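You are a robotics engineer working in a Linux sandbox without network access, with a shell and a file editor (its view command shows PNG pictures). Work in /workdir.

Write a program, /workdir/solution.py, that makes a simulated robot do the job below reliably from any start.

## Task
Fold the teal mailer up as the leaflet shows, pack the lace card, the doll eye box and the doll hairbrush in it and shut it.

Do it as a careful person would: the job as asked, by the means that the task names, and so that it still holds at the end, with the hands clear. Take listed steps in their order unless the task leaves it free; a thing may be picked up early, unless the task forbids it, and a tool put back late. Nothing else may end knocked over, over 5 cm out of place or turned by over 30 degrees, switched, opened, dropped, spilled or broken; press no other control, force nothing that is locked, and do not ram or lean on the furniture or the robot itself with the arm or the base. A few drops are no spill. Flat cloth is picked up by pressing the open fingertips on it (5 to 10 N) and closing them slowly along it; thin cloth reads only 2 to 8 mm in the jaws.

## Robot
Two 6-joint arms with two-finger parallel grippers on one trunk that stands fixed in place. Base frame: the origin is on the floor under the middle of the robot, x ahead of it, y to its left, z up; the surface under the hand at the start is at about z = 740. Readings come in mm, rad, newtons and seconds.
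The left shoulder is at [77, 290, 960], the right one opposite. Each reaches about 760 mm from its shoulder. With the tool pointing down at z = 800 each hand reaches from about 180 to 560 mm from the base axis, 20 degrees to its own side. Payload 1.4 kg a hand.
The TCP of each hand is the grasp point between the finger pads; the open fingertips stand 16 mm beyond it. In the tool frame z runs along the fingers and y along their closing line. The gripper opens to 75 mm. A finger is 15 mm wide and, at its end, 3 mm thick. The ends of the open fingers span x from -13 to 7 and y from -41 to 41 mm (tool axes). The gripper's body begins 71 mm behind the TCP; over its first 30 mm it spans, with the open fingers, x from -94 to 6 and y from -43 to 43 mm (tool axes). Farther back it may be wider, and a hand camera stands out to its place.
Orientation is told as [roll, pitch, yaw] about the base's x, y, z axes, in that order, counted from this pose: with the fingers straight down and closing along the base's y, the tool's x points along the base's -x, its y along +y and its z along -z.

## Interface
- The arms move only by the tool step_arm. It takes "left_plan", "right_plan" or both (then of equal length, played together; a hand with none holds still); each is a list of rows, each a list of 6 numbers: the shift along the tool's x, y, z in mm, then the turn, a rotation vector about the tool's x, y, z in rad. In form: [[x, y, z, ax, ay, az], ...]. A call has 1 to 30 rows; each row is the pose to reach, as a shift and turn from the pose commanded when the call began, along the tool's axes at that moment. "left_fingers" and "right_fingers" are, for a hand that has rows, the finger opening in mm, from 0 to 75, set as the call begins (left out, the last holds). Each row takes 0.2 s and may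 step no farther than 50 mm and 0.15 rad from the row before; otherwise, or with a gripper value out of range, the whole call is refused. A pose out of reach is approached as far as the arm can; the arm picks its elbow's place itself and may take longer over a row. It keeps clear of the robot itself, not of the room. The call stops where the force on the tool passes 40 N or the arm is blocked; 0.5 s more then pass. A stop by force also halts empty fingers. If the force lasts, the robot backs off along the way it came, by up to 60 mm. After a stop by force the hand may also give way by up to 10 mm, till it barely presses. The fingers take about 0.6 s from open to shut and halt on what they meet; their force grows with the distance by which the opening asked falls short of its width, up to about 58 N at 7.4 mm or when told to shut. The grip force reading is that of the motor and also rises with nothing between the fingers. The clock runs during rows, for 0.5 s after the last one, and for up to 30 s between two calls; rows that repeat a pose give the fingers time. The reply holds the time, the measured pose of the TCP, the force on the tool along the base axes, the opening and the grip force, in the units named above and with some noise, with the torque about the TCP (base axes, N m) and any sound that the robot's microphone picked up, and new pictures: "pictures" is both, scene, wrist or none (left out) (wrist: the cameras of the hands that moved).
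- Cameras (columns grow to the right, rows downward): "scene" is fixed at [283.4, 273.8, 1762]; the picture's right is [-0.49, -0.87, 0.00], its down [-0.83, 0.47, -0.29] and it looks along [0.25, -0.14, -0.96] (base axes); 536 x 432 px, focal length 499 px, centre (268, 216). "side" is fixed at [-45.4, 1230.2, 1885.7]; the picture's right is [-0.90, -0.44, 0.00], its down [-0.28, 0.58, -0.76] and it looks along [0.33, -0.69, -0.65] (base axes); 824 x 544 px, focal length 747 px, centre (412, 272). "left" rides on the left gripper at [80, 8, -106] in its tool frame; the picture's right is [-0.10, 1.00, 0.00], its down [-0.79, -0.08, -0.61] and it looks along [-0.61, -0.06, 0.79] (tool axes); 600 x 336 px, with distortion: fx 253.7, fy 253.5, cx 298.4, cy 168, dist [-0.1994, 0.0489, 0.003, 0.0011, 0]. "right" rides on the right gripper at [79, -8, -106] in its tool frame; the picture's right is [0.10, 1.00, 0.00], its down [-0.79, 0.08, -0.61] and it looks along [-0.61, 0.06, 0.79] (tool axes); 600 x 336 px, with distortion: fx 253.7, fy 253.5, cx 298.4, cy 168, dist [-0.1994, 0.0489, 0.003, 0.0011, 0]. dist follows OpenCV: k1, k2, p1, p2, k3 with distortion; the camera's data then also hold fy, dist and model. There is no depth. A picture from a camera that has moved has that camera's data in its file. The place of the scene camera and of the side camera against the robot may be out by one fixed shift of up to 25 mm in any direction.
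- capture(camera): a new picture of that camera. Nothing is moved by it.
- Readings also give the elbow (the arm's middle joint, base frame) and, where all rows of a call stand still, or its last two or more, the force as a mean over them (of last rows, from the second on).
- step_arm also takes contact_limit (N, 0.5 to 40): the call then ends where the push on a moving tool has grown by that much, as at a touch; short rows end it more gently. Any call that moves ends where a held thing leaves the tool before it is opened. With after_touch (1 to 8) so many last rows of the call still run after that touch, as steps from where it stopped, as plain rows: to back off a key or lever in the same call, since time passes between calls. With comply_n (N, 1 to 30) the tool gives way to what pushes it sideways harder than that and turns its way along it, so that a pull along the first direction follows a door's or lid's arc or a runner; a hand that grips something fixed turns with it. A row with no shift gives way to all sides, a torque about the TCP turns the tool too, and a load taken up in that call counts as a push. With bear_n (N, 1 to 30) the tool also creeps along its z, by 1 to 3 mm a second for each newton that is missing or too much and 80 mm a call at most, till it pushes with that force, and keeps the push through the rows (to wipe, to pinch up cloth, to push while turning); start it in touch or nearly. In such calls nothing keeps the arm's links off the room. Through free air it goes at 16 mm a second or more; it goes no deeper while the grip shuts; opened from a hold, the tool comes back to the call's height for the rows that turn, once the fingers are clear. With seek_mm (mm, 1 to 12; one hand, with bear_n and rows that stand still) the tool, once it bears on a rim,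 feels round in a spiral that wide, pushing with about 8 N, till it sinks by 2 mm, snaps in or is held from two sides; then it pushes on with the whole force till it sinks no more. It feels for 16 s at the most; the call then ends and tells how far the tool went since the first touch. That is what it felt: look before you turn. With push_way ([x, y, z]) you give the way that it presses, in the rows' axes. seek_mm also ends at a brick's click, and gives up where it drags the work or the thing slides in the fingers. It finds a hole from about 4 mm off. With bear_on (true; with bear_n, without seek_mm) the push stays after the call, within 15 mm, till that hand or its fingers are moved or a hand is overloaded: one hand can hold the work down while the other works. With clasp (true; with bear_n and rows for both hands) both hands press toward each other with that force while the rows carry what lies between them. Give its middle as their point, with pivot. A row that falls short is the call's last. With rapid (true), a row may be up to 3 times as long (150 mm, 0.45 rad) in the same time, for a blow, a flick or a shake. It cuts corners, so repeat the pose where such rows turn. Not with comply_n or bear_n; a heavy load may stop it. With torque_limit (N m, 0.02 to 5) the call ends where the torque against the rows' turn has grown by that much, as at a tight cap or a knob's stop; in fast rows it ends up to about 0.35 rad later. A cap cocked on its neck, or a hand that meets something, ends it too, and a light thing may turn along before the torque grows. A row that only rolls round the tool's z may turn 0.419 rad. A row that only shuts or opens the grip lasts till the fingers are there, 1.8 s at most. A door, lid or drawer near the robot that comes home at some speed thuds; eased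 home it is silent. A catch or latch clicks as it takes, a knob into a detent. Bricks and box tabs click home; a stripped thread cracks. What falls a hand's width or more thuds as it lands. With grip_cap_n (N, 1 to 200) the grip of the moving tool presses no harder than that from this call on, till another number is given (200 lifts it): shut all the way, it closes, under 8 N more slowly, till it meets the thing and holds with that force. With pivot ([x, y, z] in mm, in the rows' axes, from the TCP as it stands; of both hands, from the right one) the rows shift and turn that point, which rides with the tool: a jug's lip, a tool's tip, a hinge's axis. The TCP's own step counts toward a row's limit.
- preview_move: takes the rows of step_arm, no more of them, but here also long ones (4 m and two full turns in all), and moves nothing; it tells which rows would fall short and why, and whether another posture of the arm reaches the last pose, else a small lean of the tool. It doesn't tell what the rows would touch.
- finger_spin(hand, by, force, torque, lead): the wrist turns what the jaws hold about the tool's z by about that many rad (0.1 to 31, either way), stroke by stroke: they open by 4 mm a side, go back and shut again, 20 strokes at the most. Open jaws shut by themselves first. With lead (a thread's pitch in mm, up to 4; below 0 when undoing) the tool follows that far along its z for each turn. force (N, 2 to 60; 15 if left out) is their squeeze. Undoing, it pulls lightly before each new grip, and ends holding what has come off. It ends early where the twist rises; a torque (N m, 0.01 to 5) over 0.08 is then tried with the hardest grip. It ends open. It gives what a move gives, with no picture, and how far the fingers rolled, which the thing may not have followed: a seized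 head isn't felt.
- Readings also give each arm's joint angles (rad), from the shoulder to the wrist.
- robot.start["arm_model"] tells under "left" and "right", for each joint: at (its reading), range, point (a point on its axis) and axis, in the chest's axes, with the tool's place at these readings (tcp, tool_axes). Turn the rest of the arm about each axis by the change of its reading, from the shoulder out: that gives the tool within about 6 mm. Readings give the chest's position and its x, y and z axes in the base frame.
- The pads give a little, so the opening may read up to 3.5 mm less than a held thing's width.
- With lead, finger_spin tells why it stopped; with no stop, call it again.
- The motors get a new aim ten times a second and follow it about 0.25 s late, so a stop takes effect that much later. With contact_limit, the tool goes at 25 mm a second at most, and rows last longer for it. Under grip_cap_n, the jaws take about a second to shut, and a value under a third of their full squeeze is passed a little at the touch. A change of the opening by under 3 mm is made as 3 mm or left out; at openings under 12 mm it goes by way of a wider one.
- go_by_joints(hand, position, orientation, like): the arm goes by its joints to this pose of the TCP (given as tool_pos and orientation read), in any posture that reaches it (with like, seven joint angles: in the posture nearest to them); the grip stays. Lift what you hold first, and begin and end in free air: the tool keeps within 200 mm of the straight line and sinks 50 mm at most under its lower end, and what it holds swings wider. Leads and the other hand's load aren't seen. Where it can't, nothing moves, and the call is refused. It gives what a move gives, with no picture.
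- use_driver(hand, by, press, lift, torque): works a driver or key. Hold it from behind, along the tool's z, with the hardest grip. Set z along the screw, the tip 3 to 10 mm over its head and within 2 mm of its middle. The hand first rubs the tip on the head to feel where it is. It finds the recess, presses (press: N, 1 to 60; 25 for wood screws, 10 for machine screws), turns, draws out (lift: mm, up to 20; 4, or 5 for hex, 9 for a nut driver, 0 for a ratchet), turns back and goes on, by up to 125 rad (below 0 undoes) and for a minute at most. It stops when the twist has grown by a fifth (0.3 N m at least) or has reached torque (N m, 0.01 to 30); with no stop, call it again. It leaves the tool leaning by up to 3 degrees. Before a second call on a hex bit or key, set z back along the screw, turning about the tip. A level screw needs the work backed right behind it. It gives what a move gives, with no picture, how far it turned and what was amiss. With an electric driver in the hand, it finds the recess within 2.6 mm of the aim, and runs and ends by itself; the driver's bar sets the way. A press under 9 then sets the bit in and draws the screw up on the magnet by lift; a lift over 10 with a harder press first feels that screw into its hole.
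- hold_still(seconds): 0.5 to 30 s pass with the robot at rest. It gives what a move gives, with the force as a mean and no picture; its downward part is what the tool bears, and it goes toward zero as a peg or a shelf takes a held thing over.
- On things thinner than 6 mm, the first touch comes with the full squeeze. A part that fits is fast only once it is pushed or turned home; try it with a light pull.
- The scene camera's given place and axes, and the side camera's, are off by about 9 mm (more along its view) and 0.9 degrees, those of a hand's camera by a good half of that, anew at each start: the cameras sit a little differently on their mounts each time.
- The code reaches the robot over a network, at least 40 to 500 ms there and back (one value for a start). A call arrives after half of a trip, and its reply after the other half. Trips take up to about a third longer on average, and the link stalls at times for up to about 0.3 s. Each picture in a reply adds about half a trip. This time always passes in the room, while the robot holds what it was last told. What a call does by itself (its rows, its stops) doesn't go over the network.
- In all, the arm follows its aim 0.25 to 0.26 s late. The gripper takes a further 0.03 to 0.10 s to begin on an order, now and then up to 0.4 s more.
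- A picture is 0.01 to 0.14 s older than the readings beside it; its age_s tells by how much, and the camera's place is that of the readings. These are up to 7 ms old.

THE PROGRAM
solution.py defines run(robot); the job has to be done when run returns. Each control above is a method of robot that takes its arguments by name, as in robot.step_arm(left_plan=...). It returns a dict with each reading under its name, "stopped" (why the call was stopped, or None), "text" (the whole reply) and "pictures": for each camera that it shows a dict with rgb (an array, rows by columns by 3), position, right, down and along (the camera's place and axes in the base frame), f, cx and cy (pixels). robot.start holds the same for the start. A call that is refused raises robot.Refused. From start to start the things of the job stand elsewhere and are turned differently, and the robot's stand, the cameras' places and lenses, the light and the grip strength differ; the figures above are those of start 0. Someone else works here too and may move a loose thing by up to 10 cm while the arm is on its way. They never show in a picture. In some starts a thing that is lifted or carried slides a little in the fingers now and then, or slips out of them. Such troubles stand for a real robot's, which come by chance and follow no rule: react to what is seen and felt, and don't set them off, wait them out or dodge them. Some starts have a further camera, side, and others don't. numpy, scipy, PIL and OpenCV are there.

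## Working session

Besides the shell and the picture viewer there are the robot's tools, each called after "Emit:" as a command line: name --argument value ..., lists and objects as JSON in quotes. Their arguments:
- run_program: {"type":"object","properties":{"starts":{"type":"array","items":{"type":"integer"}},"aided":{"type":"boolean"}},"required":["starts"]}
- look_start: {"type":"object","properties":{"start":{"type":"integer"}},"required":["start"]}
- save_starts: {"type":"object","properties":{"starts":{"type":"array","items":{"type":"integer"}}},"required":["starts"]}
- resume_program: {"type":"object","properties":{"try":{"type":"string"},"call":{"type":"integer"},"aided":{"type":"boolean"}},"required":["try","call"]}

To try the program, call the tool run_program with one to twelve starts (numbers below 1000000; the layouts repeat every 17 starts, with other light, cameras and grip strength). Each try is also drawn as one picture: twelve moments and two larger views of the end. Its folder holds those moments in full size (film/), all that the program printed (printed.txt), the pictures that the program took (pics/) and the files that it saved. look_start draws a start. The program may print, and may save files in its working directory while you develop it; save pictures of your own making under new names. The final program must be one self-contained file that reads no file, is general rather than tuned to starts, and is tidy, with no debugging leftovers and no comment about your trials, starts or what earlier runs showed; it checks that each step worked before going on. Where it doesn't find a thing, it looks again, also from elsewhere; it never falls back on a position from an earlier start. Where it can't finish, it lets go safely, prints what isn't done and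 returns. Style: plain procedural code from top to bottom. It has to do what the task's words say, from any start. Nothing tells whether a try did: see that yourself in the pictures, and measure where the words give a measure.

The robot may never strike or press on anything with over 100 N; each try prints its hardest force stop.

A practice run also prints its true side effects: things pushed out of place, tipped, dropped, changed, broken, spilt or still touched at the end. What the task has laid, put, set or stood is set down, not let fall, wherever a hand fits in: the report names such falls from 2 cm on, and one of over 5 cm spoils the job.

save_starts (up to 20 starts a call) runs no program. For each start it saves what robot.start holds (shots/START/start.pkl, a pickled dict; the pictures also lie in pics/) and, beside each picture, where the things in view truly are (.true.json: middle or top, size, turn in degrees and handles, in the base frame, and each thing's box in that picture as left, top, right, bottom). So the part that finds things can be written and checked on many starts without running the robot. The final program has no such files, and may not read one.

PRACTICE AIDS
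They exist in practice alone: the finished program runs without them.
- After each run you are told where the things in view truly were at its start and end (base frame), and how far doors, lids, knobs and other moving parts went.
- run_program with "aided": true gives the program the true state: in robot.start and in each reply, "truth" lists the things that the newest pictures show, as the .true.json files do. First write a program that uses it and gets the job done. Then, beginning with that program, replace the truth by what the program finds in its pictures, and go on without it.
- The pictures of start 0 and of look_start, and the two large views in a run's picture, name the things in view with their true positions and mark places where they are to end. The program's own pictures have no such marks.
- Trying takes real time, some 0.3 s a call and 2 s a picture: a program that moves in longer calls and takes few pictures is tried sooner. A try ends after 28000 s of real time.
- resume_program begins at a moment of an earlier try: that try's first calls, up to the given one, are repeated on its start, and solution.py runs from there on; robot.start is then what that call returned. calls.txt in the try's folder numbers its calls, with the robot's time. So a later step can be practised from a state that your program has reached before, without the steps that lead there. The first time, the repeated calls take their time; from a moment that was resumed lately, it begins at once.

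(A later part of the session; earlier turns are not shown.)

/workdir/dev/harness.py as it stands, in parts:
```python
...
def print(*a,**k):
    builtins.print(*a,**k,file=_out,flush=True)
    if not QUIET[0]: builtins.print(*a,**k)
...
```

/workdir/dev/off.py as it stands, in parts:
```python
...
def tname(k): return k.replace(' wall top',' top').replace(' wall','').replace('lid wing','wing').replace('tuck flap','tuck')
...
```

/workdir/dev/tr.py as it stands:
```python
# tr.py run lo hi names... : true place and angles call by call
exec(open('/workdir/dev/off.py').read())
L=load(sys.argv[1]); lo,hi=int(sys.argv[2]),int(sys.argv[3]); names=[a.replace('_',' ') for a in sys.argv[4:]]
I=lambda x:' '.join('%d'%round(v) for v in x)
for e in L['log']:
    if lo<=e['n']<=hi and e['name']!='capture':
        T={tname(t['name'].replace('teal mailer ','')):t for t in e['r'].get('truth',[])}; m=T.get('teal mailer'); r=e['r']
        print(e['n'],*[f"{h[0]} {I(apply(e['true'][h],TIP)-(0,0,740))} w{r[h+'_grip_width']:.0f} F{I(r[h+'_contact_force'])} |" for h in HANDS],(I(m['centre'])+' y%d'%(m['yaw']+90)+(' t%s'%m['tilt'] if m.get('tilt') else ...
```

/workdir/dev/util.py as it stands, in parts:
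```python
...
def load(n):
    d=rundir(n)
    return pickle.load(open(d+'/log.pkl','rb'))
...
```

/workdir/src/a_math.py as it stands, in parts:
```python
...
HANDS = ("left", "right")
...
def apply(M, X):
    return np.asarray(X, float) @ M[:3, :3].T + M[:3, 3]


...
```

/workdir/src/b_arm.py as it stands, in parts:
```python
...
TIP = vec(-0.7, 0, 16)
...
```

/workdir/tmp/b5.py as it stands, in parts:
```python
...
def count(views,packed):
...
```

```bash
cd /workdir && python3 dev/tr.py 104.120 630 652 left_top left_inner; cat src/b_arm.py
```

```text
630 l 378 188 61 w62 F1 0 4 | r 388 16 64 w34 F0 -2 16 | 388 116 741 y0 left top=11 left inner=101 
631 l 382 189 49 w55 F0 0 3 | r 388 16 64 w34 F-1 -2 16 | 388 116 741 y0 left top=10 left inner=114 
632 l 389 190 42 w51 F-1 0 3 | r 388 16 64 w34 F-1 -3 16 | 388 116 741 y0 left top=9 left inner=123 
633 l 399 193 34 w44 F-2 0 4 | r 388 17 64 w34 F-2 -3 16 | 388 116 741 y0 left top=8 left inner=133 
634 l 397 193 23 w44 F0 0 5 | r 388 17 64 w34 F-1 -3 16 | 388 116 741 y0 left top=8 left inner=137 
635 l 396 194 19 w44 F-1 -2 3 | r 388 17 64 w34 F-1 -3 16 | 388 116 741 y0 left top=9 left inner=137 
636 l 396 208 15 w15 F-1 -1 4 | r 388 17 64 w34 F-1 -3 16 | 388 117 741 y0 left top=52 left inner=122 
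637 l 397 207 15 w15 F-2 1 2 | r 389 15 66 w35 F1 0 2 | 388 117 741 y0 left top=53 left inner=121 
638 l 397 209 13 w15 F-4 -1 18 | r 388 17 64 w34 F-1 -2 16 | 388 117 741 y0 left top=63 left inner=112 
639 l 397 211 12 w8 F-5 1 21 | r 388 18 64 w34 F-1 -2 17 | 388 117 741 y0 left top=70 left inner=110 
640 l 397 211 12 w8 F-6 1 26 | r 388 18 63 w34 F-1 -3 18 | 388 117 741 y0 left top=70 left inner=110 
641 l 395 212 9 w8 F-4 2 29 | r 388 18 63 w34 F-1 -2 17 | 388 117 741 y0 left top=70 left inner=110 
642 l 394 212 8 w8 F-6 2 34 | r 388 18 63 w34 F-1 -3 17 | 388 117 741 y0 left top=70 left inner=110 
643 l 392 213 7 w8 F-5 0 37 | r 388 18 63 w34 F-1 -3 18 | 388 117 741 y0 left top=70 left inner=110 
644 l 398 209 13 w14 F-1 0 6 | r 389 16 66 w35 F0 0 3 | 388 117 741 y0 left top=69 left inner=109 
645 l 399 208 13 w14 F-1 1 6 | r 389 15 66 w35 F-1 0 3 | 388 117 741 y0 left top=69 left inner=109 
646 l 399 209 14 w14 F-2 0 6 | r 390 14 66 w35 F-1 -3 2 | 389 117 741 y0 left top=69 left inner=109 
647 l 399 210 13 w14 F-2 1 6 | r 389 15 65 w35 F-1 -2 2 | 389 117 741 y0 left top=69 left inner=109 
648 l 356 220 93 w14 F2 0 -4 | r 386 13 65 w35 F-2 -1 1 | 350 133 803 y3 t11 left top=60 left inner=115 
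649 l 356 219 93 w14 F1 1 -4 | r 386 13 65 w35 F-2 -2 1 | 350 132 803 y3 t11 left top=60 left inner=115 
650 l 356 214 96 w14 F1 0 -2 | r 383 2 159 w35 F-2 0 -2 | 347 125 808 y2 t10 left top=60 left inner=116 
651 l 388 270 162 w18 F3 -3 -3 | r 371 9 164 w35 F0 2 0 | 333 210 860 y-34 t27 left top=60 left inner=119 
652 l 413 258 236 w13 F2 -9 -5 | r 377 -6 164 w35 F0 0 -1 | 326 257 940 y-81 t23 left top=59 left inner=121 
# ---------------------------------------------------------------- the arms' model

JOINTS, ELBOW = [0, 1, 3, 4, 5, 6], 2
CHEST = vec(0, 0, 960)
TIP = vec(-0.7, 0, 16)
STIFFNESS = vec(80, 80, 80, 10, 10, 10)
FRICTION = vec(4, 14.5, 11, 9, 7, 8) / 1000
# With the command much farther ahead of the tool than this, the robot takes the arm for blocked.
MOST_LEAD = 92.0
# What is estimated for an arm, as (expected, spread): joint offsets, flex under weight (rad per N m),
# backlash, the place of its base and the place of its camera on the mount.
ARM_GUESS = np.r_[np.zeros(6), vec(0, 0.75, 2.5, 9, 9, 0) / 1000, vec(3, 1.2, 1, 0.8, 1.6, 0.7) / 1000, np.zeros(12)]
ARM_SPREAD = np.r_[vec(8, 12, 12, 40, 30, 45) / 1000, vec(0.01, 0.5, 1, 3, 5, 0.01) / 1000, np.full(6, 0.001),
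                   [12, 4, 2.5, 0.002, 0.002, 0.002], [4, 4, 8, 0.007, 0.007, 0.007]]


def read_pose(reply, hand):
    return frame(Rotation.from_euler("xyz", reply[hand + "_orientation"]).as_matrix() @ DOWN, reply[hand + "_tool_pos"])


def camera_pose(picture):
    return frame(squared_up(vec([picture["right"], picture["down"], picture["along"]]).T), picture["position"])


def make_arm(start, hand):
    model = start["arm_model"][hand]
    arm = SimpleNamespace(
        at=vec(model["at"])[JOINTS], limits=vec(model["range"])[JOINTS], axes=unit(vec(model["axis"])[JOINTS]),
        points=vec(model["point"])[JOINTS] + CHEST, home=frame(squared_up(vec(model["tool_axes"]).T), model["tcp"] + CHEST),
        mount=inverse(read_pose(start, hand)) @ camera_pose(start["pictures"][hand]),
        errors=ARM_GUESS.copy(), commanded=read_pose(start, hand), opening=start[hand + "_grip_width"])
    arm.usable = arm.limits.copy()
    arm.usable[ELBOW, 0] = np.radians(21)
    arm.q, arm.aim, arm.way, arm.push = arm.at.copy(), arm.at.copy(), np.zeros(6), np.zeros(3)
    arm.extra, arm.contact, arm.load, arm.lost = np.zeros(3), TIP, np.zeros((0, 3)), True
    return arm


def forward(arm, q):
    """The TCP's pose as the motors read it, with each joint's axis and a point on it."""
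    M, axes, points = np.eye(4), np.zeros((6, 3)), np.zeros((6, 3))
    for i in range(6):
        axes[i], points[i] = M[:3, :3] @ arm.axes[i], M[:3, :3] @ arm.points[i] + M[:3, 3]
        R = turn(arm.axes[i] * (q[i] - arm.at[i]))
        M = M @ frame(R, arm.points[i] - R @ arm.points[i])
    return M @ arm.home, axes, points


def solve_joints(arm, goal, q):
    """Joint angles near q for a pose as the motors read it, and how far they miss it."""
    weights, q = vec(1, 1, 1, 200, 200, 200), np.array(q)
    for _ in range(60):
        M, axes, points = forward(arm, q)
        miss = np.r_[goal[:3, 3] - M[:3, 3], rotvec_of(goal[:3, :3] @ M[:3, :3].T)] * weights
        if np.linalg.norm(miss) < 0.02:
            break
        Jm = np.vstack([np.cross(axes, M[:3, 3] - points).T, axes.T]) * weights[:, None]
        step = np.linalg.solve(Jm.T @ Jm + 20 * np.eye(6), Jm.T @ miss)
        q = np.clip(q + step * min(1, 0.4 / (abs(step).max() + 1e-12)), *arm.limits.T)
    return q, np.linalg.norm(miss)


def weight_torques(arm, q):
    M, axes, points = forward(arm, q)
    links = [(1.47, 2, points[1:3].mean(0)), (0.98, 3, points[2:4].mean(0)), (0.47, 4, points[3:5].mean(0)),
             (0.4, 5, points[5]), (0.7, 6, apply(M, [-44, 0, -90]))]
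    lever = np.stack([axes[:, 1], -axes[:, 0], np.zeros(6)], 1)
    torques = np.zeros(6)
    for mass, n, middle in links:
        torques[:n] += 9.81e-3 * mass * ((middle - points[:n]) * lever[:n]).sum(1)
    return torques


def base_pose(arm, errors, stand):
    foot = frame(np.eye(3), arm.points[0])
    chest = frame(np.eye(3), CHEST)
    return chest @ nudge(stand) @ inverse(chest) @ foot @ nudge(errors[18:24]) @ inverse(foot)


def link_angles(errors, q, way, torques):
    return q + errors[:6] + errors[6:12] * torques - errors[12:18] * way


def true_pose(hand):
    """Where the TCP really is, by the last readings."""
    arm = S.arms[hand]
    q = link_angles(arm.errors, arm.q, arm.way, weight_torques(arm, arm.q))
    return base_pose(arm, arm.errors, S.stand) @ forward(arm, q)[0]


def true_mount(arm):
    return arm.mount @ nudge(arm.errors[24:30])


def motor_angles(hand, goal, near):
    """The motor angles, backlash aside, that bring the TCP to a true pose, and how far they miss it."""
    arm = S.arms[hand]
    seed = np.clip(near, *arm.usable.T) + arm.errors[:6]
    q, miss = solve_joints(arm, inverse(base_pose(arm, arm.errors, S.stand)) @ goal, seed)
    q = q - arm.errors[:6] - arm.errors[6:12] * weight_torques(arm, q)
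    return q, miss + 200 * np.abs(q - np.clip(q, *arm.usable.T)).sum()


# ---------------------------------------------------------------- moving

def call(name, **arguments):
    """Runs a control of the robot and keeps its readings."""
    try:
        reply = getattr(S.robot, name)(**arguments)
    except S.robot.Refused as refusal:
        raise Trouble(f"{name} was refused: {refusal}") from None
    if "left_tool_pos" in reply:
        S.reply = reply
        S.clicks += reply["text"].count("click")
        for hand, arm in S.arms.items():
            arm.q = solve_joints(arm, read_pose(reply, hand), vec(reply[hand + "_joint angles"])[JOINTS])[0]
            arm.way = np.clip((arm.aim - arm.q) / (0.5 * FRICTION), -1, 1)
    return reply


def part_way(A, B, share):
    return frame(turn(share * rotvec_of(B[:3, :3] @ A[:3, :3].T)) @ A[:3, :3], A[:3, 3] + share * (B[:3, 3] - A[:3, 3]))


def between(A, B, step, angle=0.1):
    """Even poses from A (left out) to B."""
    twist = twist_of(inverse(A) @ B)
    n = int(max(1, np.ceil(np.linalg.norm(twist[:3]) / step), np.ceil(np.linalg.norm(twist[3:]) / angle)))
    return [part_way(A, B, i / n) for i in range(1, n + 1)]


def lose_command(*hands):
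    """Notes that the robot has changed the commanded poses; they are near the measured ones."""
    for hand in hands:
        arm = S.arms[hand]
        arm.commanded, arm.aim, arm.lost = read_pose(S.reply, hand), arm.q.copy(), True


def send(aims, fingers=None, jolts=0, **options):
    """Plays lists of motor aims, one list a hand, in as many calls as they need.

    Card that comes free between the fingers ends a call; unless a thing is being carried, the rest is then played on.
    So it is after as many stops by force as jolts are expected.
    """
    rows, S.working = {hand: [] for hand in aims}, next(iter(aims))
    for i in range(max(len(a) for a in aims.values())):
        legs = {hand: (rows[hand][-1] if i else (S.arms[hand].commanded, None), a[min(i, len(a) - 1)]) for hand, a in aims.items()}
        legs = {hand: (last[0], forward(S.arms[hand], aim)[0], aim) for hand, (last, aim) in legs.items()}
        n = max(len(between(A, B, 48, 0.145)) for A, B, _ in legs.values())
        for hand, (A, B, aim) in legs.items():
            rows[hand] += [(part_way(A, B, k / n), aim) for k in range(1, n + 1)]
    for first in range(0, len(next(iter(rows.values()))), 30):
        arguments = dict(options)
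        for hand in aims:
            arm, part = S.arms[hand], rows[hand][first:first + 30]
            arguments[hand + "_plan"] = [twist_of(inverse(arm.commanded) @ pose).tolist() for pose, _ in part]
            arm.commanded, arm.aim = part[-1][0], solve_joints(arm, *part[-1])[0]
            if fingers and fingers.get(hand) is not None:
                arguments[hand + "_fingers"] = arm.opening = float(fingers[hand])
        reply = call("step_arm", **arguments)
        if reply["stopped"]:
            done = first + int((re.findall(r"row (\d+)", reply["stopped"]) or [1])[0]) - 1
            rest = {hand: [aim for _, aim in rows[hand][done:]] if hand in aims else [arm.aim] for hand, arm in S.arms.items()}
            lose_command(*HANDS)
            if "left the tool" in reply["stopped"] and not any(len(arm.load) for arm in S.arms.values()):
                return send(rest, fingers, jolts, **options)
            if "force on the tool" in reply["stopped"] and jolts:
                return send(rest, fingers, jolts - 1, **options)
            raise Trouble(reply["stopped"])
        for hand in aims:
            if f"{hand} hand out of reach" in reply["text"]:
                lose_command(hand)
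                S.caution += 8
                raise Trouble(f"the {hand} arm was held back")
    return reply


def out_of_reach(hand, pose):
    """The trouble of a pose out of reach; for the next try the mailer is to lie a little nearer or farther."""
    away = (pose[:3, 3] - S.arms[hand].points[0]) * (1, 1, 0)
    S.aside = np.clip(S.aside + 7 * unit(away) * np.sign(360 - np.linalg.norm(away)), -15, 15)
    return Trouble(f"the {hand} hand cannot reach {pose[:3, 3].round()}")


def aims_along(hand, path, pushes):
    """Motor aims that lead the TCP through true poses in spite of friction and backlash, exerting these forces."""
    arm = S.arms[hand]
    lash = arm.errors[12:18]
    before, way, aims = arm.q - lash * arm.way, arm.way.copy(), []
    for pose, force in zip(path, pushes):
        q, miss = motor_angles(hand, pose, before)
        if miss > 3:
            raise out_of_reach(hand, pose)
        way = np.clip(way + (q - before) / 0.0012, -1, 1)
        M, axes, points = forward(arm, q)
        levers = np.cross(axes, apply(M, arm.contact) - points)
        lead = levers @ force / 1000 / STIFFNESS
        lead *= MOST_LEAD / max(MOST_LEAD, np.linalg.norm(lead @ levers))
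        aims.append(np.clip(q + way * (FRICTION + lash) + lead, *arm.usable.T))
        before = q
    arm.goal, arm.push = path[-1], pushes[-1]
    return aims


def rows_to(hand, poses, step, push):
    """Poses and forces, row by row, of straight lines through poses; push (N) is one force for all or one for each."""
    arm, path, pushes = S.arms[hand], [], []
    last, last_force = arm.goal, arm.push
    for pose, force in zip(poses, np.broadcast_to(np.zeros(3) if push is None else push, (len(poses), 3))):
        leg = between(last, pose, step, min(0.13, 0.03 + step / 200))
        leg += [pose] * (int(np.linalg.norm(force - last_force) / 2) - len(leg))
        path += leg
        pushes += list(np.linspace(last_force, force, len(leg) + 1)[1:])
        last, last_force = pose, force
    return path, pushes


def follow(hand, poses, step=20, fingers=None, push=None, rest=1, **options):
    """Moves in straight lines through true poses, step mm to a row."""
    path, pushes = rows_to(hand, poses, step, push)
    return send({hand: aims_along(hand, path + path[-1:] * rest, pushes + pushes[-1:] * rest)}, {hand: fingers}, **options)


def settle(hand, within=0.8):
    """Works off what is left between the hand and its goal in free air."""
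    arm = S.arms[hand]
    for _ in range(4):
        if np.linalg.norm(true_pose(hand)[:3, 3] - arm.goal[:3, 3]) < within:
            break
        short = motor_angles(hand, arm.goal, arm.q)[0] - (arm.q - arm.errors[12:18] * arm.way)
        pushing = np.sign(short) * (arm.aim - arm.q) > 0.5 * FRICTION
        aim = np.where(pushing, arm.aim + short, arm.q + short + 0.85 * np.sign(short) * FRICTION)
        send({hand: [np.where(abs(short) > 0.001, aim, arm.aim)] * 2})


def jump(hand, pose):
    """Goes to a true pose by the joints, which also makes the commanded pose known."""
    arm = S.arms[hand]
    arm.aim = motor_angles(hand, pose, arm.q)[0]
    target = forward(arm, arm.aim)[0]
    angles = Rotation.from_matrix(target[:3, :3] @ DOWN).as_euler("xyz")
    call("go_by_joints", hand=hand, position=target[:3, 3].tolist(), orientation=angles.tolist(), like=np.insert(arm.aim, 2, 0).tolist())
    arm.commanded, arm.goal, arm.lost = target, pose, False


def fingertip(hand):
    return apply(true_pose(hand), TIP)


def guide(hand, poses, axes, pushes, most, step=8, fingers=None, slack=24):
    """Leads the fingertips through poses against a load, pushing harder where they trail, by slack mm at most.

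    The pushes expected and the most that is added to them (N) are given along each pose's own axes.
    """
    arm, count = S.arms[hand], len(poses)
    for pose, R, push in zip(poses, np.broadcast_to(axes, (count, 3, 3)), np.broadcast_to(pushes, (count, 3))):
        follow(hand, [pose], step=step, fingers=fingers, push=R @ (push + arm.extra), rest=0)
        lag = apply(pose, TIP) - fingertip(hand)
        if np.linalg.norm(lag) > slack:
            raise Trouble(f"the {hand} fingers are held up")
        M, joints, points = forward(arm, arm.q)
        levers = np.cross(joints, apply(M, TIP) - points)
        give = levers.T @ (levers / STIFFNESS[:, None]) / 1000
        more = 0.7 * np.linalg.solve(give + 1.5 * np.eye(3), lag)
        arm.extra = np.clip(arm.extra + R.T @ more, -vec(most), most)
```

```bash
cd /workdir && cat tmp/st1.py; cat dev/tr.py; cat dev/lg.py; ls runs | tail -30; git log --oneline 2>/dev/null | head
```

```text
import sys; sys.path.insert(0,'dev')
from off import *
import os
for d in sorted(glob.glob('runs/10[02]_start*')):
    L=pickle.load(open(d+'/log.pkl','rb')); log=L['log']; byn={e['n']:e for e in log}
    def T(e,name):
        for t in e['r'].get('truth',[]):
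            if tname(t['name'].replace('teal mailer ',''))==name: return t
    cks=sorted(int(f.split('ck_')[1][:-4]) for f in glob.glob(d+'/ck_*.pkl'))
    for e in log:
        if 'click' in e['r']['text'].split('heard')[-1] and 'heard' in e['r']['text']:
            h='left' if e['true']['left'][2,3]<e['true']['right'][2,3] else 'right'
            ck=min([c for c in cks if c>e['n']]); M=on_table(*pickle.load(open(d+f'/ck_{ck}.pkl','rb'))['mailer'].place)
            out=[]
            for n in range(e['n']-1,e['n']+5):
                x=byn[n]; P=inverse(M)@x['true'][h]; t=T(x,h+' top')
                if x['r'][h+'_contact_force'][2]>8: out.append('%s:p%.0f r%.0f z%.0f w%.0f F%.0f'%('%.0f'%t['now'] if t else '-',np.degrees(np.arctan2(P[0,2],-P[2,2])),SIDES[h]*np.degrees(np.arcsin(P[1,2])),apply(P,TIP)[2],x['r'][h+'_grip_width'],x['r'][h+'_contact_force'][2]))
            print(d[5:],h[0],e['n'],' | '.join(out))
# tr.py run lo hi names... : true place and angles call by call
exec(open('/workdir/dev/off.py').read())
L=load(sys.argv[1]); lo,hi=int(sys.argv[2]),int(sys.argv[3]); names=[a.replace('_',' ') for a in sys.argv[4:]]
I=lambda x:' '.join('%d'%round(v) for v in x)
for e in L['log']:
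    if lo<=e['n']<=hi and e['name']!='capture':
        T={tname(t['name'].replace('teal mailer ','')):t for t in e['r'].get('truth',[])}; m=T.get('teal mailer'); r=e['r']
        print(e['n'],*[f"{h[0]} {I(apply(e['true'][h],TIP)-(0,0,740))} w{r[h+'_grip_width']:.0f} F{I(r[h+'_contact_force'])} |" for h in HANDS],(I(m['centre'])+' y%d'%(m['yaw']+90)+(' t%s'%m['tilt'] if m.get('tilt') else '')) if m else '-',*[f"{k}={T[k].get('now',0):.0f}" if 'now' in T[k] else f"{k}={I(T[k]['centre'])}" for k in names if k in T],'CLICK'*r['text'].count('click'))
# lg.py run hand lo hi [ck]: tip in the mailer's frame (of checkpoint ck), error, force
exec(open('/workdir/dev/off.py').read())
L=load(sys.argv[1]); h=sys.argv[2]; lo,hi=int(sys.argv[3]),int(sys.argv[4]); B=np.eye(4); B[2,3]=-740
if len(sys.argv)>5:
    r,c=sys.argv[5].split(':'); from_run(r,c); B=inverse(on_table(*S.mailer.place))
I=lambda x:' '.join('%d'%round(v) for v in x)
for e in L['log']:
    if lo<=e['n']<=hi and e['name']!='capture':
        t=apply(B@e['true'][h],TIP); g=apply(B@e['goal'][h],TIP); r=e['r']
        print(e['n'],'tip',I(t),'| err',I(t-g),'| rot %d'%np.degrees(np.linalg.norm(rotvec_of(e['true'][h][:3,:3].T@e['goal'][h][:3,:3]))),'| F',I(r[h+'_contact_force']),'| w',r[h+'_grip_width'],(r['stopped'] or '')[:60],'CLICK'*r['text'].count('click'))
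096_start10
097_start12
098_start13
099_start13
100_start1
100_start10
100_start11
100_start15
100_start16
100_start2
100_start6
101_start11
101_start16
102_start102
102_start105
102_start106
102_start109
102_start113
102_start118
103_start109
104_start120
104_start121
104_start124
104_start125
104_start127
104_start128
104_start131
104_start132
104_start133
104_start134
```

```bash
cd /workdir && cat dev/harness.py; cat src/l_run.py; cat src/g_fold.py
```

```text
# ---- development harness (not part of the final program)
import pickle, os, time, json, copy, traceback
np.set_printoptions(precision=1, suppress=True, linewidth=200)
import builtins; QUIET=[True]; _out=open('out.txt','w')
def print(*a,**k):
    builtins.print(*a,**k,file=_out,flush=True)
    if not QUIET[0]: builtins.print(*a,**k)
LOG=[]; NCALL=[0]; TRUTH={}; VIEWS=[]; DEBUG=set(); STOP=[None]
I=lambda x:' '.join(f'{v:.0f}' for v in x)
def tname(k): return k.replace(' wall top',' top').replace(' wall','').replace('lid wing','wing').replace('tuck flap','tuck')
short=lambda k:''.join(w[0].upper() for w in k.split()[:-1])+k.split()[-1]
_call=call
def call(name,**a):
    r=_call(name,**a); NCALL[0]+=1
    for t in r.get('truth',[]): TRUTH[tname(t['name'].replace('teal mailer ',''))]=dict(t,n=NCALL[0])
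    if r.get('stopped') and 'left the tool' not in r['stopped']: print('STOPPED',NCALL[0],r['stopped'])
    for l in r['text'].split('\n'):
        if 'out of reach' in l: print('  REACH',NCALL[0],l[:6],l[55:160])
        if any(w in l.lower() for w in('sound','click','thud','heard')): print('  SOUND',NCALL[0],l)
    LOG.append(dict(n=NCALL[0],name=name,r={k:v for k,v in r.items() if k!='pictures'},true={h:true_pose(h) for h in HANDS},q={h:S.arms[h].q.copy() for h in HANDS},aim={h:S.arms[h].aim.copy() for h in HANDS},goal={h:getattr(S.arms[h],'goal',None) for h in HANDS}))
    return r
_take=take_view
def take_view(name):
    v=_take(name); v.n=NCALL[0]; v.truth={k:t for k,t in TRUTH.items() if t['n']==NCALL[0]}
    w=copy.copy(v); del w.teal,w.bright,w.tint,w.free; w.mailer=copy.deepcopy(S.mailer); w.hands={h:true_pose(h) for h in HANDS}; w.qs={h:S.arms[h].q.copy() for h in HANDS}; w.openings={h:S.reply[h+'_grip_width'] for h in HANDS}; VIEWS.append(w); return v
def checkpoint():
    call('hold_still',seconds=0.5)
    pickle.dump({k:v for k,v in vars(S).items() if k!='robot'},open(f'ck_{NCALL[0]}.pkl','wb')); return NCALL[0]
def restore(robot):
    import glob
    for f in sorted(glob.glob('/workdir/runs/*/ck_[0-9]*.pkl'),reverse=True):
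        if os.path.basename(f)!='ck_%d.pkl'%RESUME[1] or os.path.basename(os.path.dirname(f))!=RESUME[0]: continue
        vars(S).update(pickle.load(open(f,'rb'))); S.robot=robot; NCALL[0]=RESUME[1]
        for a in S.arms.values(): a.lost=getattr(a,'lost',True)
        S.caution=getattr(S,'caution',0); S.working=getattr(S,'working','right'); S.aside=getattr(S,'aside',np.zeros(3))
        if abs(robot.start['time_s']-S.reply['time_s'])>.3: print('TIME MISMATCH',robot.start['time_s'],S.reply['time_s'])
        return
    raise SystemExit('no checkpoint')
def dump(): pickle.dump(dict(log=LOG,views=VIEWS,S={k:v for k,v in vars(S).items() if k!='robot'}),open('log.pkl','wb'))
def note(label,cams=('scene',),only=None):
    n0=NCALL[0]; [take_view(c) for c in cams]
    m=TRUTH.get('teal mailer',{}); A={k:t['now'] for k,t in TRUTH.items() if 'now' in t and t['n']>n0 and k in FOLDS}
    print(f"  {label} [{NCALL[0]}] {I(m.get('centre',[]))} y{m.get('yaw',0)+90:.0f} t{m.get('tilt')}",' '.join(f"{short(k)}={a:.0f}" for k,a in sorted(A.items()) if abs(a)>1.5 and (not only or any(o in k for o in only))))
def here(h): return apply(inverse(on_table(*S.mailer.place)),fingertip(h))
def rep(h,s,c=('side',),only=None): note(f'{s} push {I(S.arms[h].push)}|tip {I(here(h))}|lag {I(apply(S.arms[h].goal,TIP)-fingertip(h))}|w{S.reply[h+"_grip_width"]:.0f}',c,only)
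SHARE=[]; _read=read_mailer
def read_mailer(*a,**k): r=_read(*a,**k); SHARE.append(r); return r
_look=look; LAST={}; LAGS={}
def look(changed=(),hands=HANDS):
    n0=NCALL[0]; SHARE.clear(); who=traceback.extract_stack(limit=2)[0].name
    try: views=_look(changed,hands)
    finally:
        m=TRUTH.get('teal mailer'); A=S.mailer.angles; p=S.mailer.place
        T={k:t['now'] for k,t in TRUTH.items() if 'now' in t and t['n']>n0 and k in FOLDS}
        off=f" off {I(p[:2]-m['centre'][:2])} {np.degrees(p[2])-90-m['yaw']:.0f}"+(f" TILT{m['tilt']}" if m.get('tilt') else '') if m and m['n']>n0 else ''
        show=[k for k in FOLDS if k in changed or abs(A[k]-T.get(k,A[k]))>5 or abs(A[k]-LAST.get(k,0))>6]; LAST.update(A)
        print(f"{who[:9]} t{S.reply['time_s']:.0f} ({I(p[:2])} {np.degrees(p[2]):.0f}){off} s"+','.join('%.0f'%(100*s) for s in SHARE),' '.join(f"{short(k)}={A[k]:.0f}"+(f"/{T[k]:.0f}" if k in T else '') for k in show),*[f'{k[:6]}~{v:.0f}' for k,v in LAGS.items()],end=' '); LAGS.clear()
    print('ck',checkpoint() if len(hands)==2 else '-')
    if STOP[0] and STOP[0](): raise SystemExit
    return views
_sure=make_sure
def make_sure(hand):
    view=take_view(hand); f,e=rim_counts([view],[view.camera],S.mailer,PANELS,6)
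    if f.sum()<.75*e.sum(): print('  sure',NCALL[0],f.sum(),e.sum())
    if f.sum()<0.45*e.sum()-10: raise Trouble("the mailer is not where it was")
_locate=locate_thing; FITS=[]
def locate_thing(view,name,middle,reach):
    f,p=_locate(view,name,middle,reach); t=TRUTH.get(name); FITS.append(f"{name[-4:]}:{view.name[0]}{100*f:.0f}"+(f"({I(p[:2]-t['centre'][:2])} {wrap(np.degrees(p[2])-t['yaw'],360 if 'brush' in name else 180):.0f})" if t else '')); return f,p
def flush(label):
    print(' ',label,*FITS); FITS.clear()
_find=find_things
def find_things(*a,**k):
    try: _find(*a,**k)
    finally: flush('find')
_pick=pick_up
def pick_up(name,grasp):
    try: _pick(name,grasp)
    finally: flush(f"pick[{NCALL[0]}] c{grasp.cost:.1f} p{grasp.pitch} t{grasp.turn} w{S.reply['right_grip_width']:.0f}")
_back=back_off
def back_off(trouble):
    print('  at',NCALL[0],[f.name for f in traceback.extract_tb(trouble.__traceback__)][1:],end=' '); _back(trouble)
_ready=get_ready
def get_ready():
    _ready(); print('ready',len(S.sightings),'station',I(S.station),'ck',checkpoint())
_run=run; RESUME=None
def run(robot):
    t=time.time()
    try:
        if RESUME: restore(robot); main()
        else: _run(robot)
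    except SystemExit: pass
    except Trouble as e: print('TROUBLE',e)
    except Exception: print(traceback.format_exc()); builtins.print('CRASH')
    finally: dump(); QUIET[0]=False; print('real',round(time.time()-t),'cpu',round(time.process_time()),'sim',S.reply['time_s'])
def main(): do_job()
_guide=guide; WATCH=dict(every=0,cams=('scene',),only=None,n=0)
def guide(hand,poses,axes,pushes,most,step=8,fingers=None,slack=24):
    c=len(poses)
    for pose,R,push in zip(poses,np.broadcast_to(axes,(c,3,3)),np.broadcast_to(pushes,(c,3))):
        try: _guide(hand,[pose],R,push,most,step,fingers,slack); WATCH['n']+=1
        finally: who=[f.name for f in traceback.extract_stack() if f.name not in('sweep','guide','lead_side')][-1]; LAGS[who]=max(LAGS.get(who,0),np.linalg.norm(apply(pose,TIP)-fingertip(hand)))
        if WATCH['every'] and (WATCH['n']-1)%WATCH['every']==0: rep(hand,hand[0],WATCH['cams'],WATCH['only'])
def end_of(side,label,cams=('scene','side')):
    n0=NCALL[0]
    for c in cams:
        take_view(c)
        if all(TRUTH.get(f'{side} {k}',{}).get('n',0)>n0 for k in('outer','top','inner')): break
    A={k:TRUTH[k]['now'] for k in FOLDS if k in TRUTH and TRUTH[k]['n']>n0 and 'now' in TRUTH[k]}; g=lambda k:A.get(f'{side} {k}',np.nan)
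    o,t,i=np.radians([g('outer'),g('top'),g('inner')]); v=73*np.cos(o)+7*np.cos(o+t)+70.2*np.cos(o+t+i); z=73*np.sin(o)+7*np.sin(o+t)+70.2*np.sin(o+t+i)
    print(f"  {label} [{NCALL[0]}] o{g('outer'):.0f} t{g('top'):.0f} i{g('inner'):.0f} end {v+7:.1f} {z-2.8:.1f} | tip {I(here(side))} w{S.reply[side+'_grip_width']:.1f} g{S.reply[side+'_grip_force']:.0f} F{I(S.reply[side+'_contact_force'])} clicks {S.clicks}")
_job=do_job
def do_job():
    _job(); n0=NCALL[0]
    for c in ('scene','left','right')+(('side',) if 'side' in S.robot.start.get('pictures',{}) or RESUME else ()):
        try: take_view(c)
        except Trouble: pass
    g=lambda k:(f"{TRUTH[k]['now']:.0f}"+('' if TRUTH[k]['n']>n0 else '?')) if k in TRUTH and 'now' in TRUTH[k] else '-'
    print('END',*[f'{short(k)}={g(k)}' for k in FOLDS])
# ---------------------------------------------------------------- the job

def fold(names, least, step, *arguments):
    """Repeats a step till the pictures show these folds at so many degrees or more."""
    for tries_left in range(5, -1, -1):
        if min(S.mailer.angles[name] for name in names) >= least:
            S.aside = np.zeros(3)
            return
        if not tries_left:
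            raise Trouble(f"the mailer's {names[0]} would not fold")
        try:
            step(*arguments)
        except Trouble as trouble:
            back_off(trouble)
        look(names)


def do_job():
    for name in ("front", "left inner", "left wing"):
        fold([name], 11, crease, name)
    fold(["back"], 35, lift_back_wall)
    fold(["back"], 72, bend_back_wall)
    fold(["right inner"], 11, crease, "right inner")
    fold(["front"], 73, fold_front_wall)
    fold(["back"], 68, bend_back_wall)
    for name in ("right front ear", "right back ear", "left front ear", "left back ear"):
        fold([name], 72, fold_ear, name)
    for side in HANDS:
        fold([f"{side} outer"], 80, fold_side, side)
    for name in LOOKS:
        if name not in S.packed:
            pack(name)
    for side in HANDS:
        fold([f"{side} wing"], 82, fold_wing, side)
    fold(["tuck"], 50, bend_tuck)
    fold(["lid"], 83, shut_lid)


def run(robot):
    begin(robot)
    try:
        get_ready()
        do_job()
    except Trouble as trouble:
        back_off(trouble)
        print("Not finished:", trouble)
# ---------------------------------------------------------------- working on the mailer

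def spot(u, v, z):
    """A point given in the mailer's frame."""
    return apply(on_table(*S.mailer.place), [u, v, z])


def way(u, v, z=0.0):
    """A direction given in the mailer's frame."""
    return on_table(*S.mailer.place)[:3, :3] @ vec(u, v, z)


def bearing(degrees):
    """A level direction, counted from the mailer's u toward its v."""
    return way(np.cos(np.radians(degrees)), np.sin(np.radians(degrees)))


def aimed(heading, lean, camera):
    """The tool's axes for fingers that lean toward one bearing with the camera toward another."""
    return attitude(leaning(bearing(heading), lean), bearing(camera))


def slanted(along, across, camera):
    """The tool's axes for fingers that lean by so many degrees toward the mailer's u and v."""
    return attitude(way(*np.tan(np.radians([along, across])), -1), bearing(camera))


def resting(R, point, opening=0.0):
    """The pose in which the middle of the fingertips is over a point and their lowest corner as high as it."""
    corners = vec([(x, y, 0) for x in (-6.8, 6.7) for y in (-opening / 2 - 3.3, opening / 2 + 3.3)]) @ R.T
    return tip_at(R, point - UP * corners[:, 2].min())


def press_down(hand, R, point, opening=0.0, force=12.0):
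    """Sets the fingertips on a point and leaves them pressing there."""
    pose = resting(R, point, opening)
    travel(hand, raised(pose, 28 * UP), opening)
    make_sure(hand)
    follow(hand, [raised(pose, 6 * UP)], step=8)
    follow(hand, [pose, pose], step=2, push=[0 * UP, -force * UP])


def lift_off(hand, height=28):
    pose = tip_at(S.arms[hand].goal[:3, :3], fingertip(hand))
    follow(hand, [pose, raised(pose, height * UP)], step=12)


# Where a fingertip may bear on the blank to slide it, on the hand's own side: the panel, u and how far out.
DRAG_POINTS = [("{} outer", 0, 145), ("{} outer", 42, 145), ("{} outer", -42, 145), ("{} back ear", 100, 120), ("lid", 190, 60),
               ("front", -100, 60), ("floor", -35, 65), ("floor", 35, 65), ("floor", 10, 0)]


def drag_paths(hand, goal, choices, opening=0):
    """Yields the poses in which a hand's fingertips can slide the blank to a place, with the motor angles at both ends.

    They go a little beyond the place, as they slip on the card.
    """
    s, room, poses = SIDES[hand], surroundings(hand), panel_poses(S.mailer)
    for (panel, u, v), camera in product(choices, (90 * s, -90 * s, 130, -130, 180)):
        x, _, z = apply(poses[panel.format(hand)], (u, v * s, 0))
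        if z > TABLE + 7 or x < S.station[0] + TABLE_EDGE + 10 + opening / 2:
            continue
        grip = inverse(poses["floor"]) @ resting(aimed(0, 0, camera), spot(u, v * s, CARD))
        shift = (on_table(*goal) @ grip - poses["floor"] @ grip)[:3, 3]
        beyond = unit(shift) * min(0.45 * np.linalg.norm(shift), 10)
        path = [raised(on_table(*(S.mailer.place + t * (goal - S.mailer.place))) @ grip, t * beyond) for t in np.linspace(0, 1, 8)]
        postures = [posture(hand, pose) for pose in (raised(path[0], 8 * UP), raised(path[0], 30 * UP), raised(path[-1], 30 * UP))]
        if all(q is not None for q in postures) and room(postures[0], opening) > 4:
            if min(box_gaps(PLATFORM, *arm_balls(hand, q, 0))[:-3].min() for q in postures) > 45:
                yield path, postures[1:]


def plan_drag(goal):
    """The paths toward a place or half way there, and their end: for both hands if they have room, else for one with open fingers."""
    for stop in (goal, (S.mailer.place + goal) / 2):
        rights = list(drag_paths("right", stop, DRAG_POINTS))
        for left, left_ends in drag_paths("left", stop, DRAG_POINTS if rights else []):
            for right, right_ends in rights:
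                gaps = [(balls_gap(guarded_balls("left", a), guarded_balls("right", b)), balls_gap(arm_balls("left", a, 0), arm_balls("right", b, 0)))
                        for a, b in zip(left_ends, right_ends)]
                if np.min(gaps) > 30 and np.linalg.norm(apply(left[0], TIP) - apply(right[0], TIP)) > 120:
                    return {"left": left, "right": right}, stop
    for stop, choice, hand in product((goal, stop), (("floor", 15, 0), ("floor", 0, 50), ("{} outer", 0, 135)), HANDS):
        for path, _ in drag_paths(hand, stop, [choice], 70):
            return {hand: path}, stop
    raise Trouble("neither hand gets at the blank")


def drag(goal):
    """Slides the blank toward a place under the fingertips."""
    (paths, goal), aims = plan_drag(goal), {}
    opening, force = (0, 6) if len(paths) == 2 else (70, 9)
    for hand, path in paths.items():
        press_down(hand, path[0][:3, :3], apply(path[0], TIP), opening, force)
    count = max(len(between(*path[:2], 7, 0.04)) for path in paths.values())
    for hand, path in paths.items():
        rows = [part_way(A, B, k / count) for A, B in zip(path, path[1:]) for k in range(1, count + 1)]
        pushes = [force * (0.45 * unit(path[-1][:3, 3] - path[0][:3, 3]) - UP)] * (len(rows) + 5)
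        aims[hand] = aims_along(hand, rows[:1] * 2 + rows + rows[-1:] * 3, pushes)
    send(aims)
    S.mailer.place = S.mailer.place + 0.8 * (goal - S.mailer.place)
    for hand in paths:
        lift_off(hand)


def panel_at(name, angle):
    """A panel's pose with its own fold at another angle."""
    return panel_poses(refolded({name: angle}))[name]


def sweep(hand, name, points, attitudes, angles, pushes, most):
    """Leads the fingertips round a crease with a point of its panel, or one for each angle; forces are along the flat blank's axes."""
    poses = [panel_at(name, angle) for angle in angles]
    tips = map(apply, poses, np.broadcast_to(points, (len(poses), 3)))
    guide(hand, list(map(tip_at, map(attitudes, angles), tips)), [M[:3, :3] for M in poses], pushes, most)
    S.mailer.angles[name] = angles[-1]


def bear(hand, *forces):
    """Presses with one force after the other, from wherever the fingertips have got to."""
    for force in forces:
        follow(hand, [tip_at(S.arms[hand].goal[:3, :3], fingertip(hand))], step=8, push=force)


def turned(pose, point, rotation):
    """A pose turned about a point by a rotation vector."""
    R = turn(rotation)
    return frame(R, point - R @ point) @ pose


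def pinch_poses(name, point, R, span, angles):
    """Poses of a hand with one fingertip beside a flap's edge and the other on its crease, as it tilts about that."""
    axis = way(*PANELS[name].axis)
    out = np.cross(UP, axis)
    middle = spot(*point, 0) - out * (span / 2 - 1.5)
    start = turned(resting(R, middle, span + 5), middle + out * span / 2, -axis * CARD / span)
    return [turned(start, middle - out * (span / 2 + 3) + CARD * UP, axis * np.radians(angle)) for angle in angles]


def pinch_up(hand, name, point, R, end, span, lean_in):
    """Raises a flat flap: pinches it between its edge and its crease and tilts the hand.

    The arm may lean inward meanwhile with some N, which keeps the finger on the crease from sliding.
    """
    poses = pinch_poses(name, point, R, span, np.r_[0, 0.3, np.linspace(6, end, 8), 0.62 * end])
    inward = lean_in * np.cross(way(*PANELS[name].axis), UP)
    travel(hand, raised(poses[0], 28 * UP), span + 5)
    make_sure(hand)
    follow(hand, [raised(poses[0], 6 * UP)], step=8)
    settle(hand)
    follow(hand, poses[:2], step=2, push=[0 * UP, -15 * UP])
    follow(hand, poses[1:2], push=inward - 15 * UP, fingers=span - 10, rest=7, grip_cap_n=9)
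    follow(hand, poses[2:-1], step=14, push=inward - 13 * UP)
    follow(hand, poses[-1:], step=14, push=-8 * UP)
    follow(hand, poses[-1:], push=-8 * UP, fingers=75, rest=1, grip_cap_n=200)
    follow(hand, [poses[-1], raised(poses[-1], -30 * poses[-1][:3, 2])], step=12)
    S.mailer.angles[name] = 0.57 * end - 7
```

```bash
cd /workdir && cat > tmp/st4.py <<'E'
import sys; sys.path.insert(0,'dev')
from off import *
pat=sys.argv[1]; hands=sys.argv[2:] or HANDS
for d in sorted(glob.glob(f'runs/{pat}_start*')):
    L=pickle.load(open(d+'/log.pkl','rb')); log=L['log']; byn={e['n']:e for e in log}
    def T(e,name):
        for t in e['r'].get('truth',[]):
            if tname(t['name'].replace('teal mailer ',''))==name: return t
    for h in hands:
        out=[]; last=-9
        for x in log:
            if x['name']!='step_arm': continue
            t=T(x,h+' top'); z=apply(x['true'][h],TIP)[2]-740; o=T(x,h+' outer')
            R=x['true'][h][:3,:3]
            if t and 45<t['now'] and z<22 and 55<np.degrees(np.arcsin(-R[2,2]))<62 and x['r'][h+'_grip_width']<25 and abs(R[1,2])<.15:
                if x['n']-last>5: out.append('\n   %d'%x['n'])
                last=x['n']
                out.append('%.0f z%.0f w%.0f F%.0f%s|'%(t['now'],z,x['r'][h+'_grip_width'],x['r'][h+'_contact_force'][2],'C'*x['r']['text'].count('click')+('S' if x['r']['stopped'] and 'force' in x['r']['stopped'] else '')))
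        print(d[5:],h,*out)
E
python3 tmp/st4.py '10[0234]' left
```

```text
100_start1 left 
   595 50 z18 w15 F1| 50 z17 w15 F4| 52 z15 w15 F12| 60 z14 w9 F14| 62 z13 w9 F22| 64 z13 w9 F24| 67 z10 w9 F27| 71 z8 w9 F30| 70 z9 w13 F29| 70 z7 w13 F29| 70 z12 w16 F22| 69 z13 w10 F22| 78 z12 w9 F20| 78 z12 w9 F21| 79 z12 w9 F24| 80 z9 w9 F26CC| 91 z8 w14 F27| 91 z10 w14 F21| 91 z11 w14 F19| 91 z11 w14 F20| 90 z13 w14 F-1|
100_start10 left 
   592 49 z19 w15 F3| 50 z16 w15 F3| 51 z15 w15 F9| 60 z14 w9 F14| 61 z14 w9 F21| 64 z13 w9 F23| 68 z12 w9 F26| 72 z9 w9 F27| 90 z9 w13 F27CC| 89 z7 w13 F26| 89 z12 w13 F11| 89 z12 w13 F12| 89 z12 w13 F11| 89 z12 w13 F12| 89 z12 w13 F10| 89 z12 w13 F11| 89 z12 w13 F11| 89 z13 w13 F-2|
100_start11 left
100_start15 left 
   483 50 z19 w15 F3| 51 z18 w15 F2| 52 z15 w15 F7| 60 z14 w9 F14| 61 z13 w9 F20| 69 z12 w9 F22| 80 z10 w9 F26CC| 91 z8 w13 F27| 91 z8 w13 F23| 90 z10 w13 F18| 90 z10 w13 F19| 91 z10 w13 F19| 90 z14 w13 F-2|
100_start16 left
100_start2 left 
   844 49 z19 w15 F0| 50 z18 w14 F4| 52 z15 w14 F9| 60 z14 w9 F13| 61 z13 w9 F20| 63 z12 w9 F24| 65 z10 w9 F27| 66 z8 w9 F28| 70 z10 w14 F28| 70 z8 w14 F28| 70 z13 w14 F19| 72 z12 w9 F21| 72 z12 w8 F23| 72 z12 w9 F26| 72 z9 w9 F28| 72 z9 w9 F26| 90 z7 w14 F26CC| 90 z8 w14 F23| 90 z10 w14 F19| 90 z10 w14 F20| 91 z10 w14 F18| 90 z13 w14 F-2|
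100_start6 left 
   552 51 z19 w14 F0| 53 z18 w14 F5| 54 z15 w14 F8| 61 z14 w8 F14| 61 z12 w8 F21| 61 z12 w8 F25| 61 z10 w8 F27| 62 z7 w8 F28| 70 z8 w14 F26| 70 z10 w14 F26| 70 z12 w14 F21| 70 z12 w12 F23| 70 z12 w12 F22| 72 z12 w9 F21| 72 z12 w8 F22| 72 z11 w8 F23| 72 z10 w8 F26| 72 z7 w8 F28| 83 z11 w13 F18CC| 90 z6 w13 F27| 90 z11 w13 F14| 90 z11 w14 F12| 89 z14 w14 F-3|
102_start102 left 
   547 49 z17 w15 F2| 51 z16 w15 F2| 51 z15 w15 F11| 60 z14 w9 F14| 62 z13 w9 F23| 63 z13 w9 F25| 65 z11 w9 F27| 68 z7 w9 F30| 72 z9 w16 F30| 71 z8 w15 F31| 70 z13 w15 F21| 72 z12 w8 F22| 72 z12 w8 F22| 72 z12 w8 F25| 72 z10 w9 F26| 72 z7 w9 F29| 84 z11 w14 F23CC| 90 z5 w13 F27| 90 z11 w13 F11| 90 z11 w14 F11| 89 z14 w14 F-2|
102_start105 left 
   565 51 z16 w14 F0| 52 z16 w14 F3| 54 z15 w14 F14| 62 z14 w9 F16| 62 z13 w9 F23| 62 z13 w9 F24| 62 z11 w9 F27| 63 z9 w9 F30| 70 z9 w14 F29| 70 z8 w14 F34| 70 z13 w14 F25| 80 z12 w9 F21| 80 z12 w9 F22CC| 90 z8 w13 F27| 90 z10 w13 F25| 90 z11 w13 F22| 90 z11 w13 F23| 90 z11 w13 F22| 90 z15 w13 F-2|
102_start106 left 
   586 49 z18 w16 F3| 50 z17 w15 F1| 51 z15 w15 F11| 60 z15 w9 F15| 61 z14 w9 F20| 66 z13 w9 F22| 70 z10 w9 F26| 75 z8 w9 F27| 88 z10 w13 F21CC| 90 z6 w13 F27| 90 z12 w13 F13| 90 z12 w13 F12| 90 z12 w13 F12| 90 z12 w13 F12| 90 z12 w13 F12| 90 z12 w13 F11| 90 z12 w13 F12| 89 z14 w13 F-2|
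102_start109 left 
   646 53 z19 w15 F0| 51 z17 w15 F4| 56 z14 w15 F11| 61 z13 w9 F15| 63 z12 w9 F19| 68 z11 w9 F22| 78 z10 w9 F25| 80 z8 w9 F27CC| 84 z9 w13 F20| 91 z6 w13 F27| 91 z11 w13 F11| 91 z11 w13 F12| 91 z11 w13 F12| 91 z11 w13 F11| 90 z13 w13 F-3|
102_start113 left 
   597 51 z18 w15 F0| 51 z17 w15 F2| 54 z16 w15 F12| 60 z15 w9 F12| 63 z14 w9 F20| 71 z14 w9 F21| 80 z12 w9 F25CC| 91 z9 w13 F27| 91 z7 w13 F28| 91 z13 w13 F13| 91 z13 w13 F14| 91 z13 w13 F13| 91 z13 w13 F2|
102_start118 left 
   663 49 z18 w15 F1| 50 z18 w15 F1| 50 z17 w15 F2| 51 z16 w15 F12| 60 z15 w9 F12| 62 z14 w9 F22| 64 z14 w9 F24| 66 z12 w9 F25| 70 z8 w9 F29| 70 z9 w13 F29| 70 z8 w13 F32| 70 z13 w16 F21| 69 z13 w10 F21| 72 z13 w9 F20| 72 z13 w9 F21| 72 z13 w9 F25| 73 z11 w9 F26| 74 z8 w9 F28| 70 z15 w14 F6S| 70 z9 w14 F32| 70 z8 w14 F37| 70 z14 w14 F19| 69 z14 w11 F16| 69 z14 w10 F16| 70 z14 w9 F16| 71 z13 w9 F24| 72 z11 w9 F27| 74 z9 w9 F30| 75 z8 w9 F27| 90 z7 w14 F30CC| 90 z10 w14 F25| 90 z11 w14 F25| 90 z11 w14 F25| 90 z11 w14 F26| 91 z11 w14 F25| 90 z13 w14 F-2|
103_start109 left
104_start120 left 
   636 52 z15 w15 F4| 53 z15 w15 F2| 63 z13 w15 F18| 70 z12 w8 F21| 70 z12 w8 F26| 70 z9 w8 F29| 70 z8 w8 F34| 70 z7 w8 F37| 69 z13 w14 F6S| 69 z13 w14 F6S| 69 z14 w14 F6S| 69 z13 w14 F6|
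104_start121 left 
   644 52 z15 w15 F3| 57 z15 w15 F3| 58 z13 w15 F16| 69 z12 w9 F17| 71 z11 w9 F26| 74 z9 w9 F28| 80 z5 w9 F33CC| 87 z5 w13 F34| 89 z14 w13 F7S| 91 z5 w13 F37| 91 z6 w13 F36| 91 z8 w13 F27| 91 z8 w13 F27| 91 z8 w13 F29| 92 z8 w13 F28| 91 z12 w13 F-1|
104_start124 left 
   534 54 z16 w15 F1| 52 z15 w15 F5| 53 z14 w15 F17| 60 z14 w9 F17| 61 z13 w9 F24| 63 z11 w9 F27| 76 z8 w9 F28| 80 z6 w9 F33CC| 91 z12 w13 F9S| 91 z12 w13 F7S| 91 z13 w13 F7S| 91 z12 w13 F6|
104_start125 left 
   597 52 z20 w14 F1| 53 z18 w14 F5| 54 z14 w14 F9| 63 z13 w9 F14| 62 z12 w9 F24| 63 z11 w9 F27| 63 z8 w9 F28| 63 z6 w9 F31| 70 z6 w14 F34| 70 z15 w14 F8S|
104_start127 left 
   559 50 z18 w15 F4| 52 z16 w15 F5| 52 z15 w15 F11| 61 z14 w9 F16| 65 z12 w9 F23| 68 z11 w9 F27| 75 z7 w9 F26| 83 z4 w9 F33CC| 91 z4 w13 F31| 91 z4 w13 F38| 91 z4 w13 F36| 92 z9 w13 F30| 92 z9 w13 F28| 91 z13 w13 F-0|
104_start128 left 
   694 51 z16 w15 F1| 52 z15 w15 F2| 54 z13 w15 F14| 63 z11 w9 F19| 68 z10 w9 F24| 73 z7 w9 F28| 79 z4 w9 F31| 80 z2 w9 F34CC| 88 z3 w13 F31| 90 z3 w13 F35| 91 z3 w13 F32| 91 z7 w13 F26| 91 z7 w13 F29| 91 z7 w13 F28| 90 z12 w13 F-1|
104_start131 left 
   556 50 z20 w15 F4| 51 z16 w15 F2| 52 z15 w15 F8| 63 z13 w9 F16| 65 z12 w9 F23| 70 z11 w9 F26| 75 z6 w9 F27| 82 z6 w9 F33CC| 89 z4 w13 F32| 91 z5 w13 F38| 91 z6 w14 F34| 91 z9 w13 F26| 91 z9 w13 F28| 91 z10 w14 F25| 90 z13 w13 F-2|
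104_start132 left 
   599 52 z16 w16 F1| 52 z15 w15 F3| 54 z13 w15 F14| 66 z11 w9 F15| 80 z8 w9 F24CC| 86 z3 w13 F31| 91 z2 w13 F36| 91 z2 w13 F34| 91 z7 w13 F27| 91 z7 w13 F27| 91 z7 w13 F28| 92 z7 w14 F27| 91 z13 w13 F-1|
104_start133 left 
   625 50 z18 w15 F4| 52 z16 w15 F2| 53 z15 w15 F12| 64 z13 w9 F16| 64 z13 w9 F24| 65 z12 w9 F26| 66 z8 w9 F29| 67 z8 w9 F34| 70 z7 w14 F34| 70 z16 w14 F7S|
104_start134 left 
   578 52 z19 w14 F1| 53 z18 w14 F5| 55 z14 w14 F13| 62 z14 w9 F15| 62 z13 w9 F23| 62 z12 w8 F28| 62 z9 w8 F28| 62 z7 w8 F33| 70 z7 w14 F34| 69 z16 w14 F6S|
```

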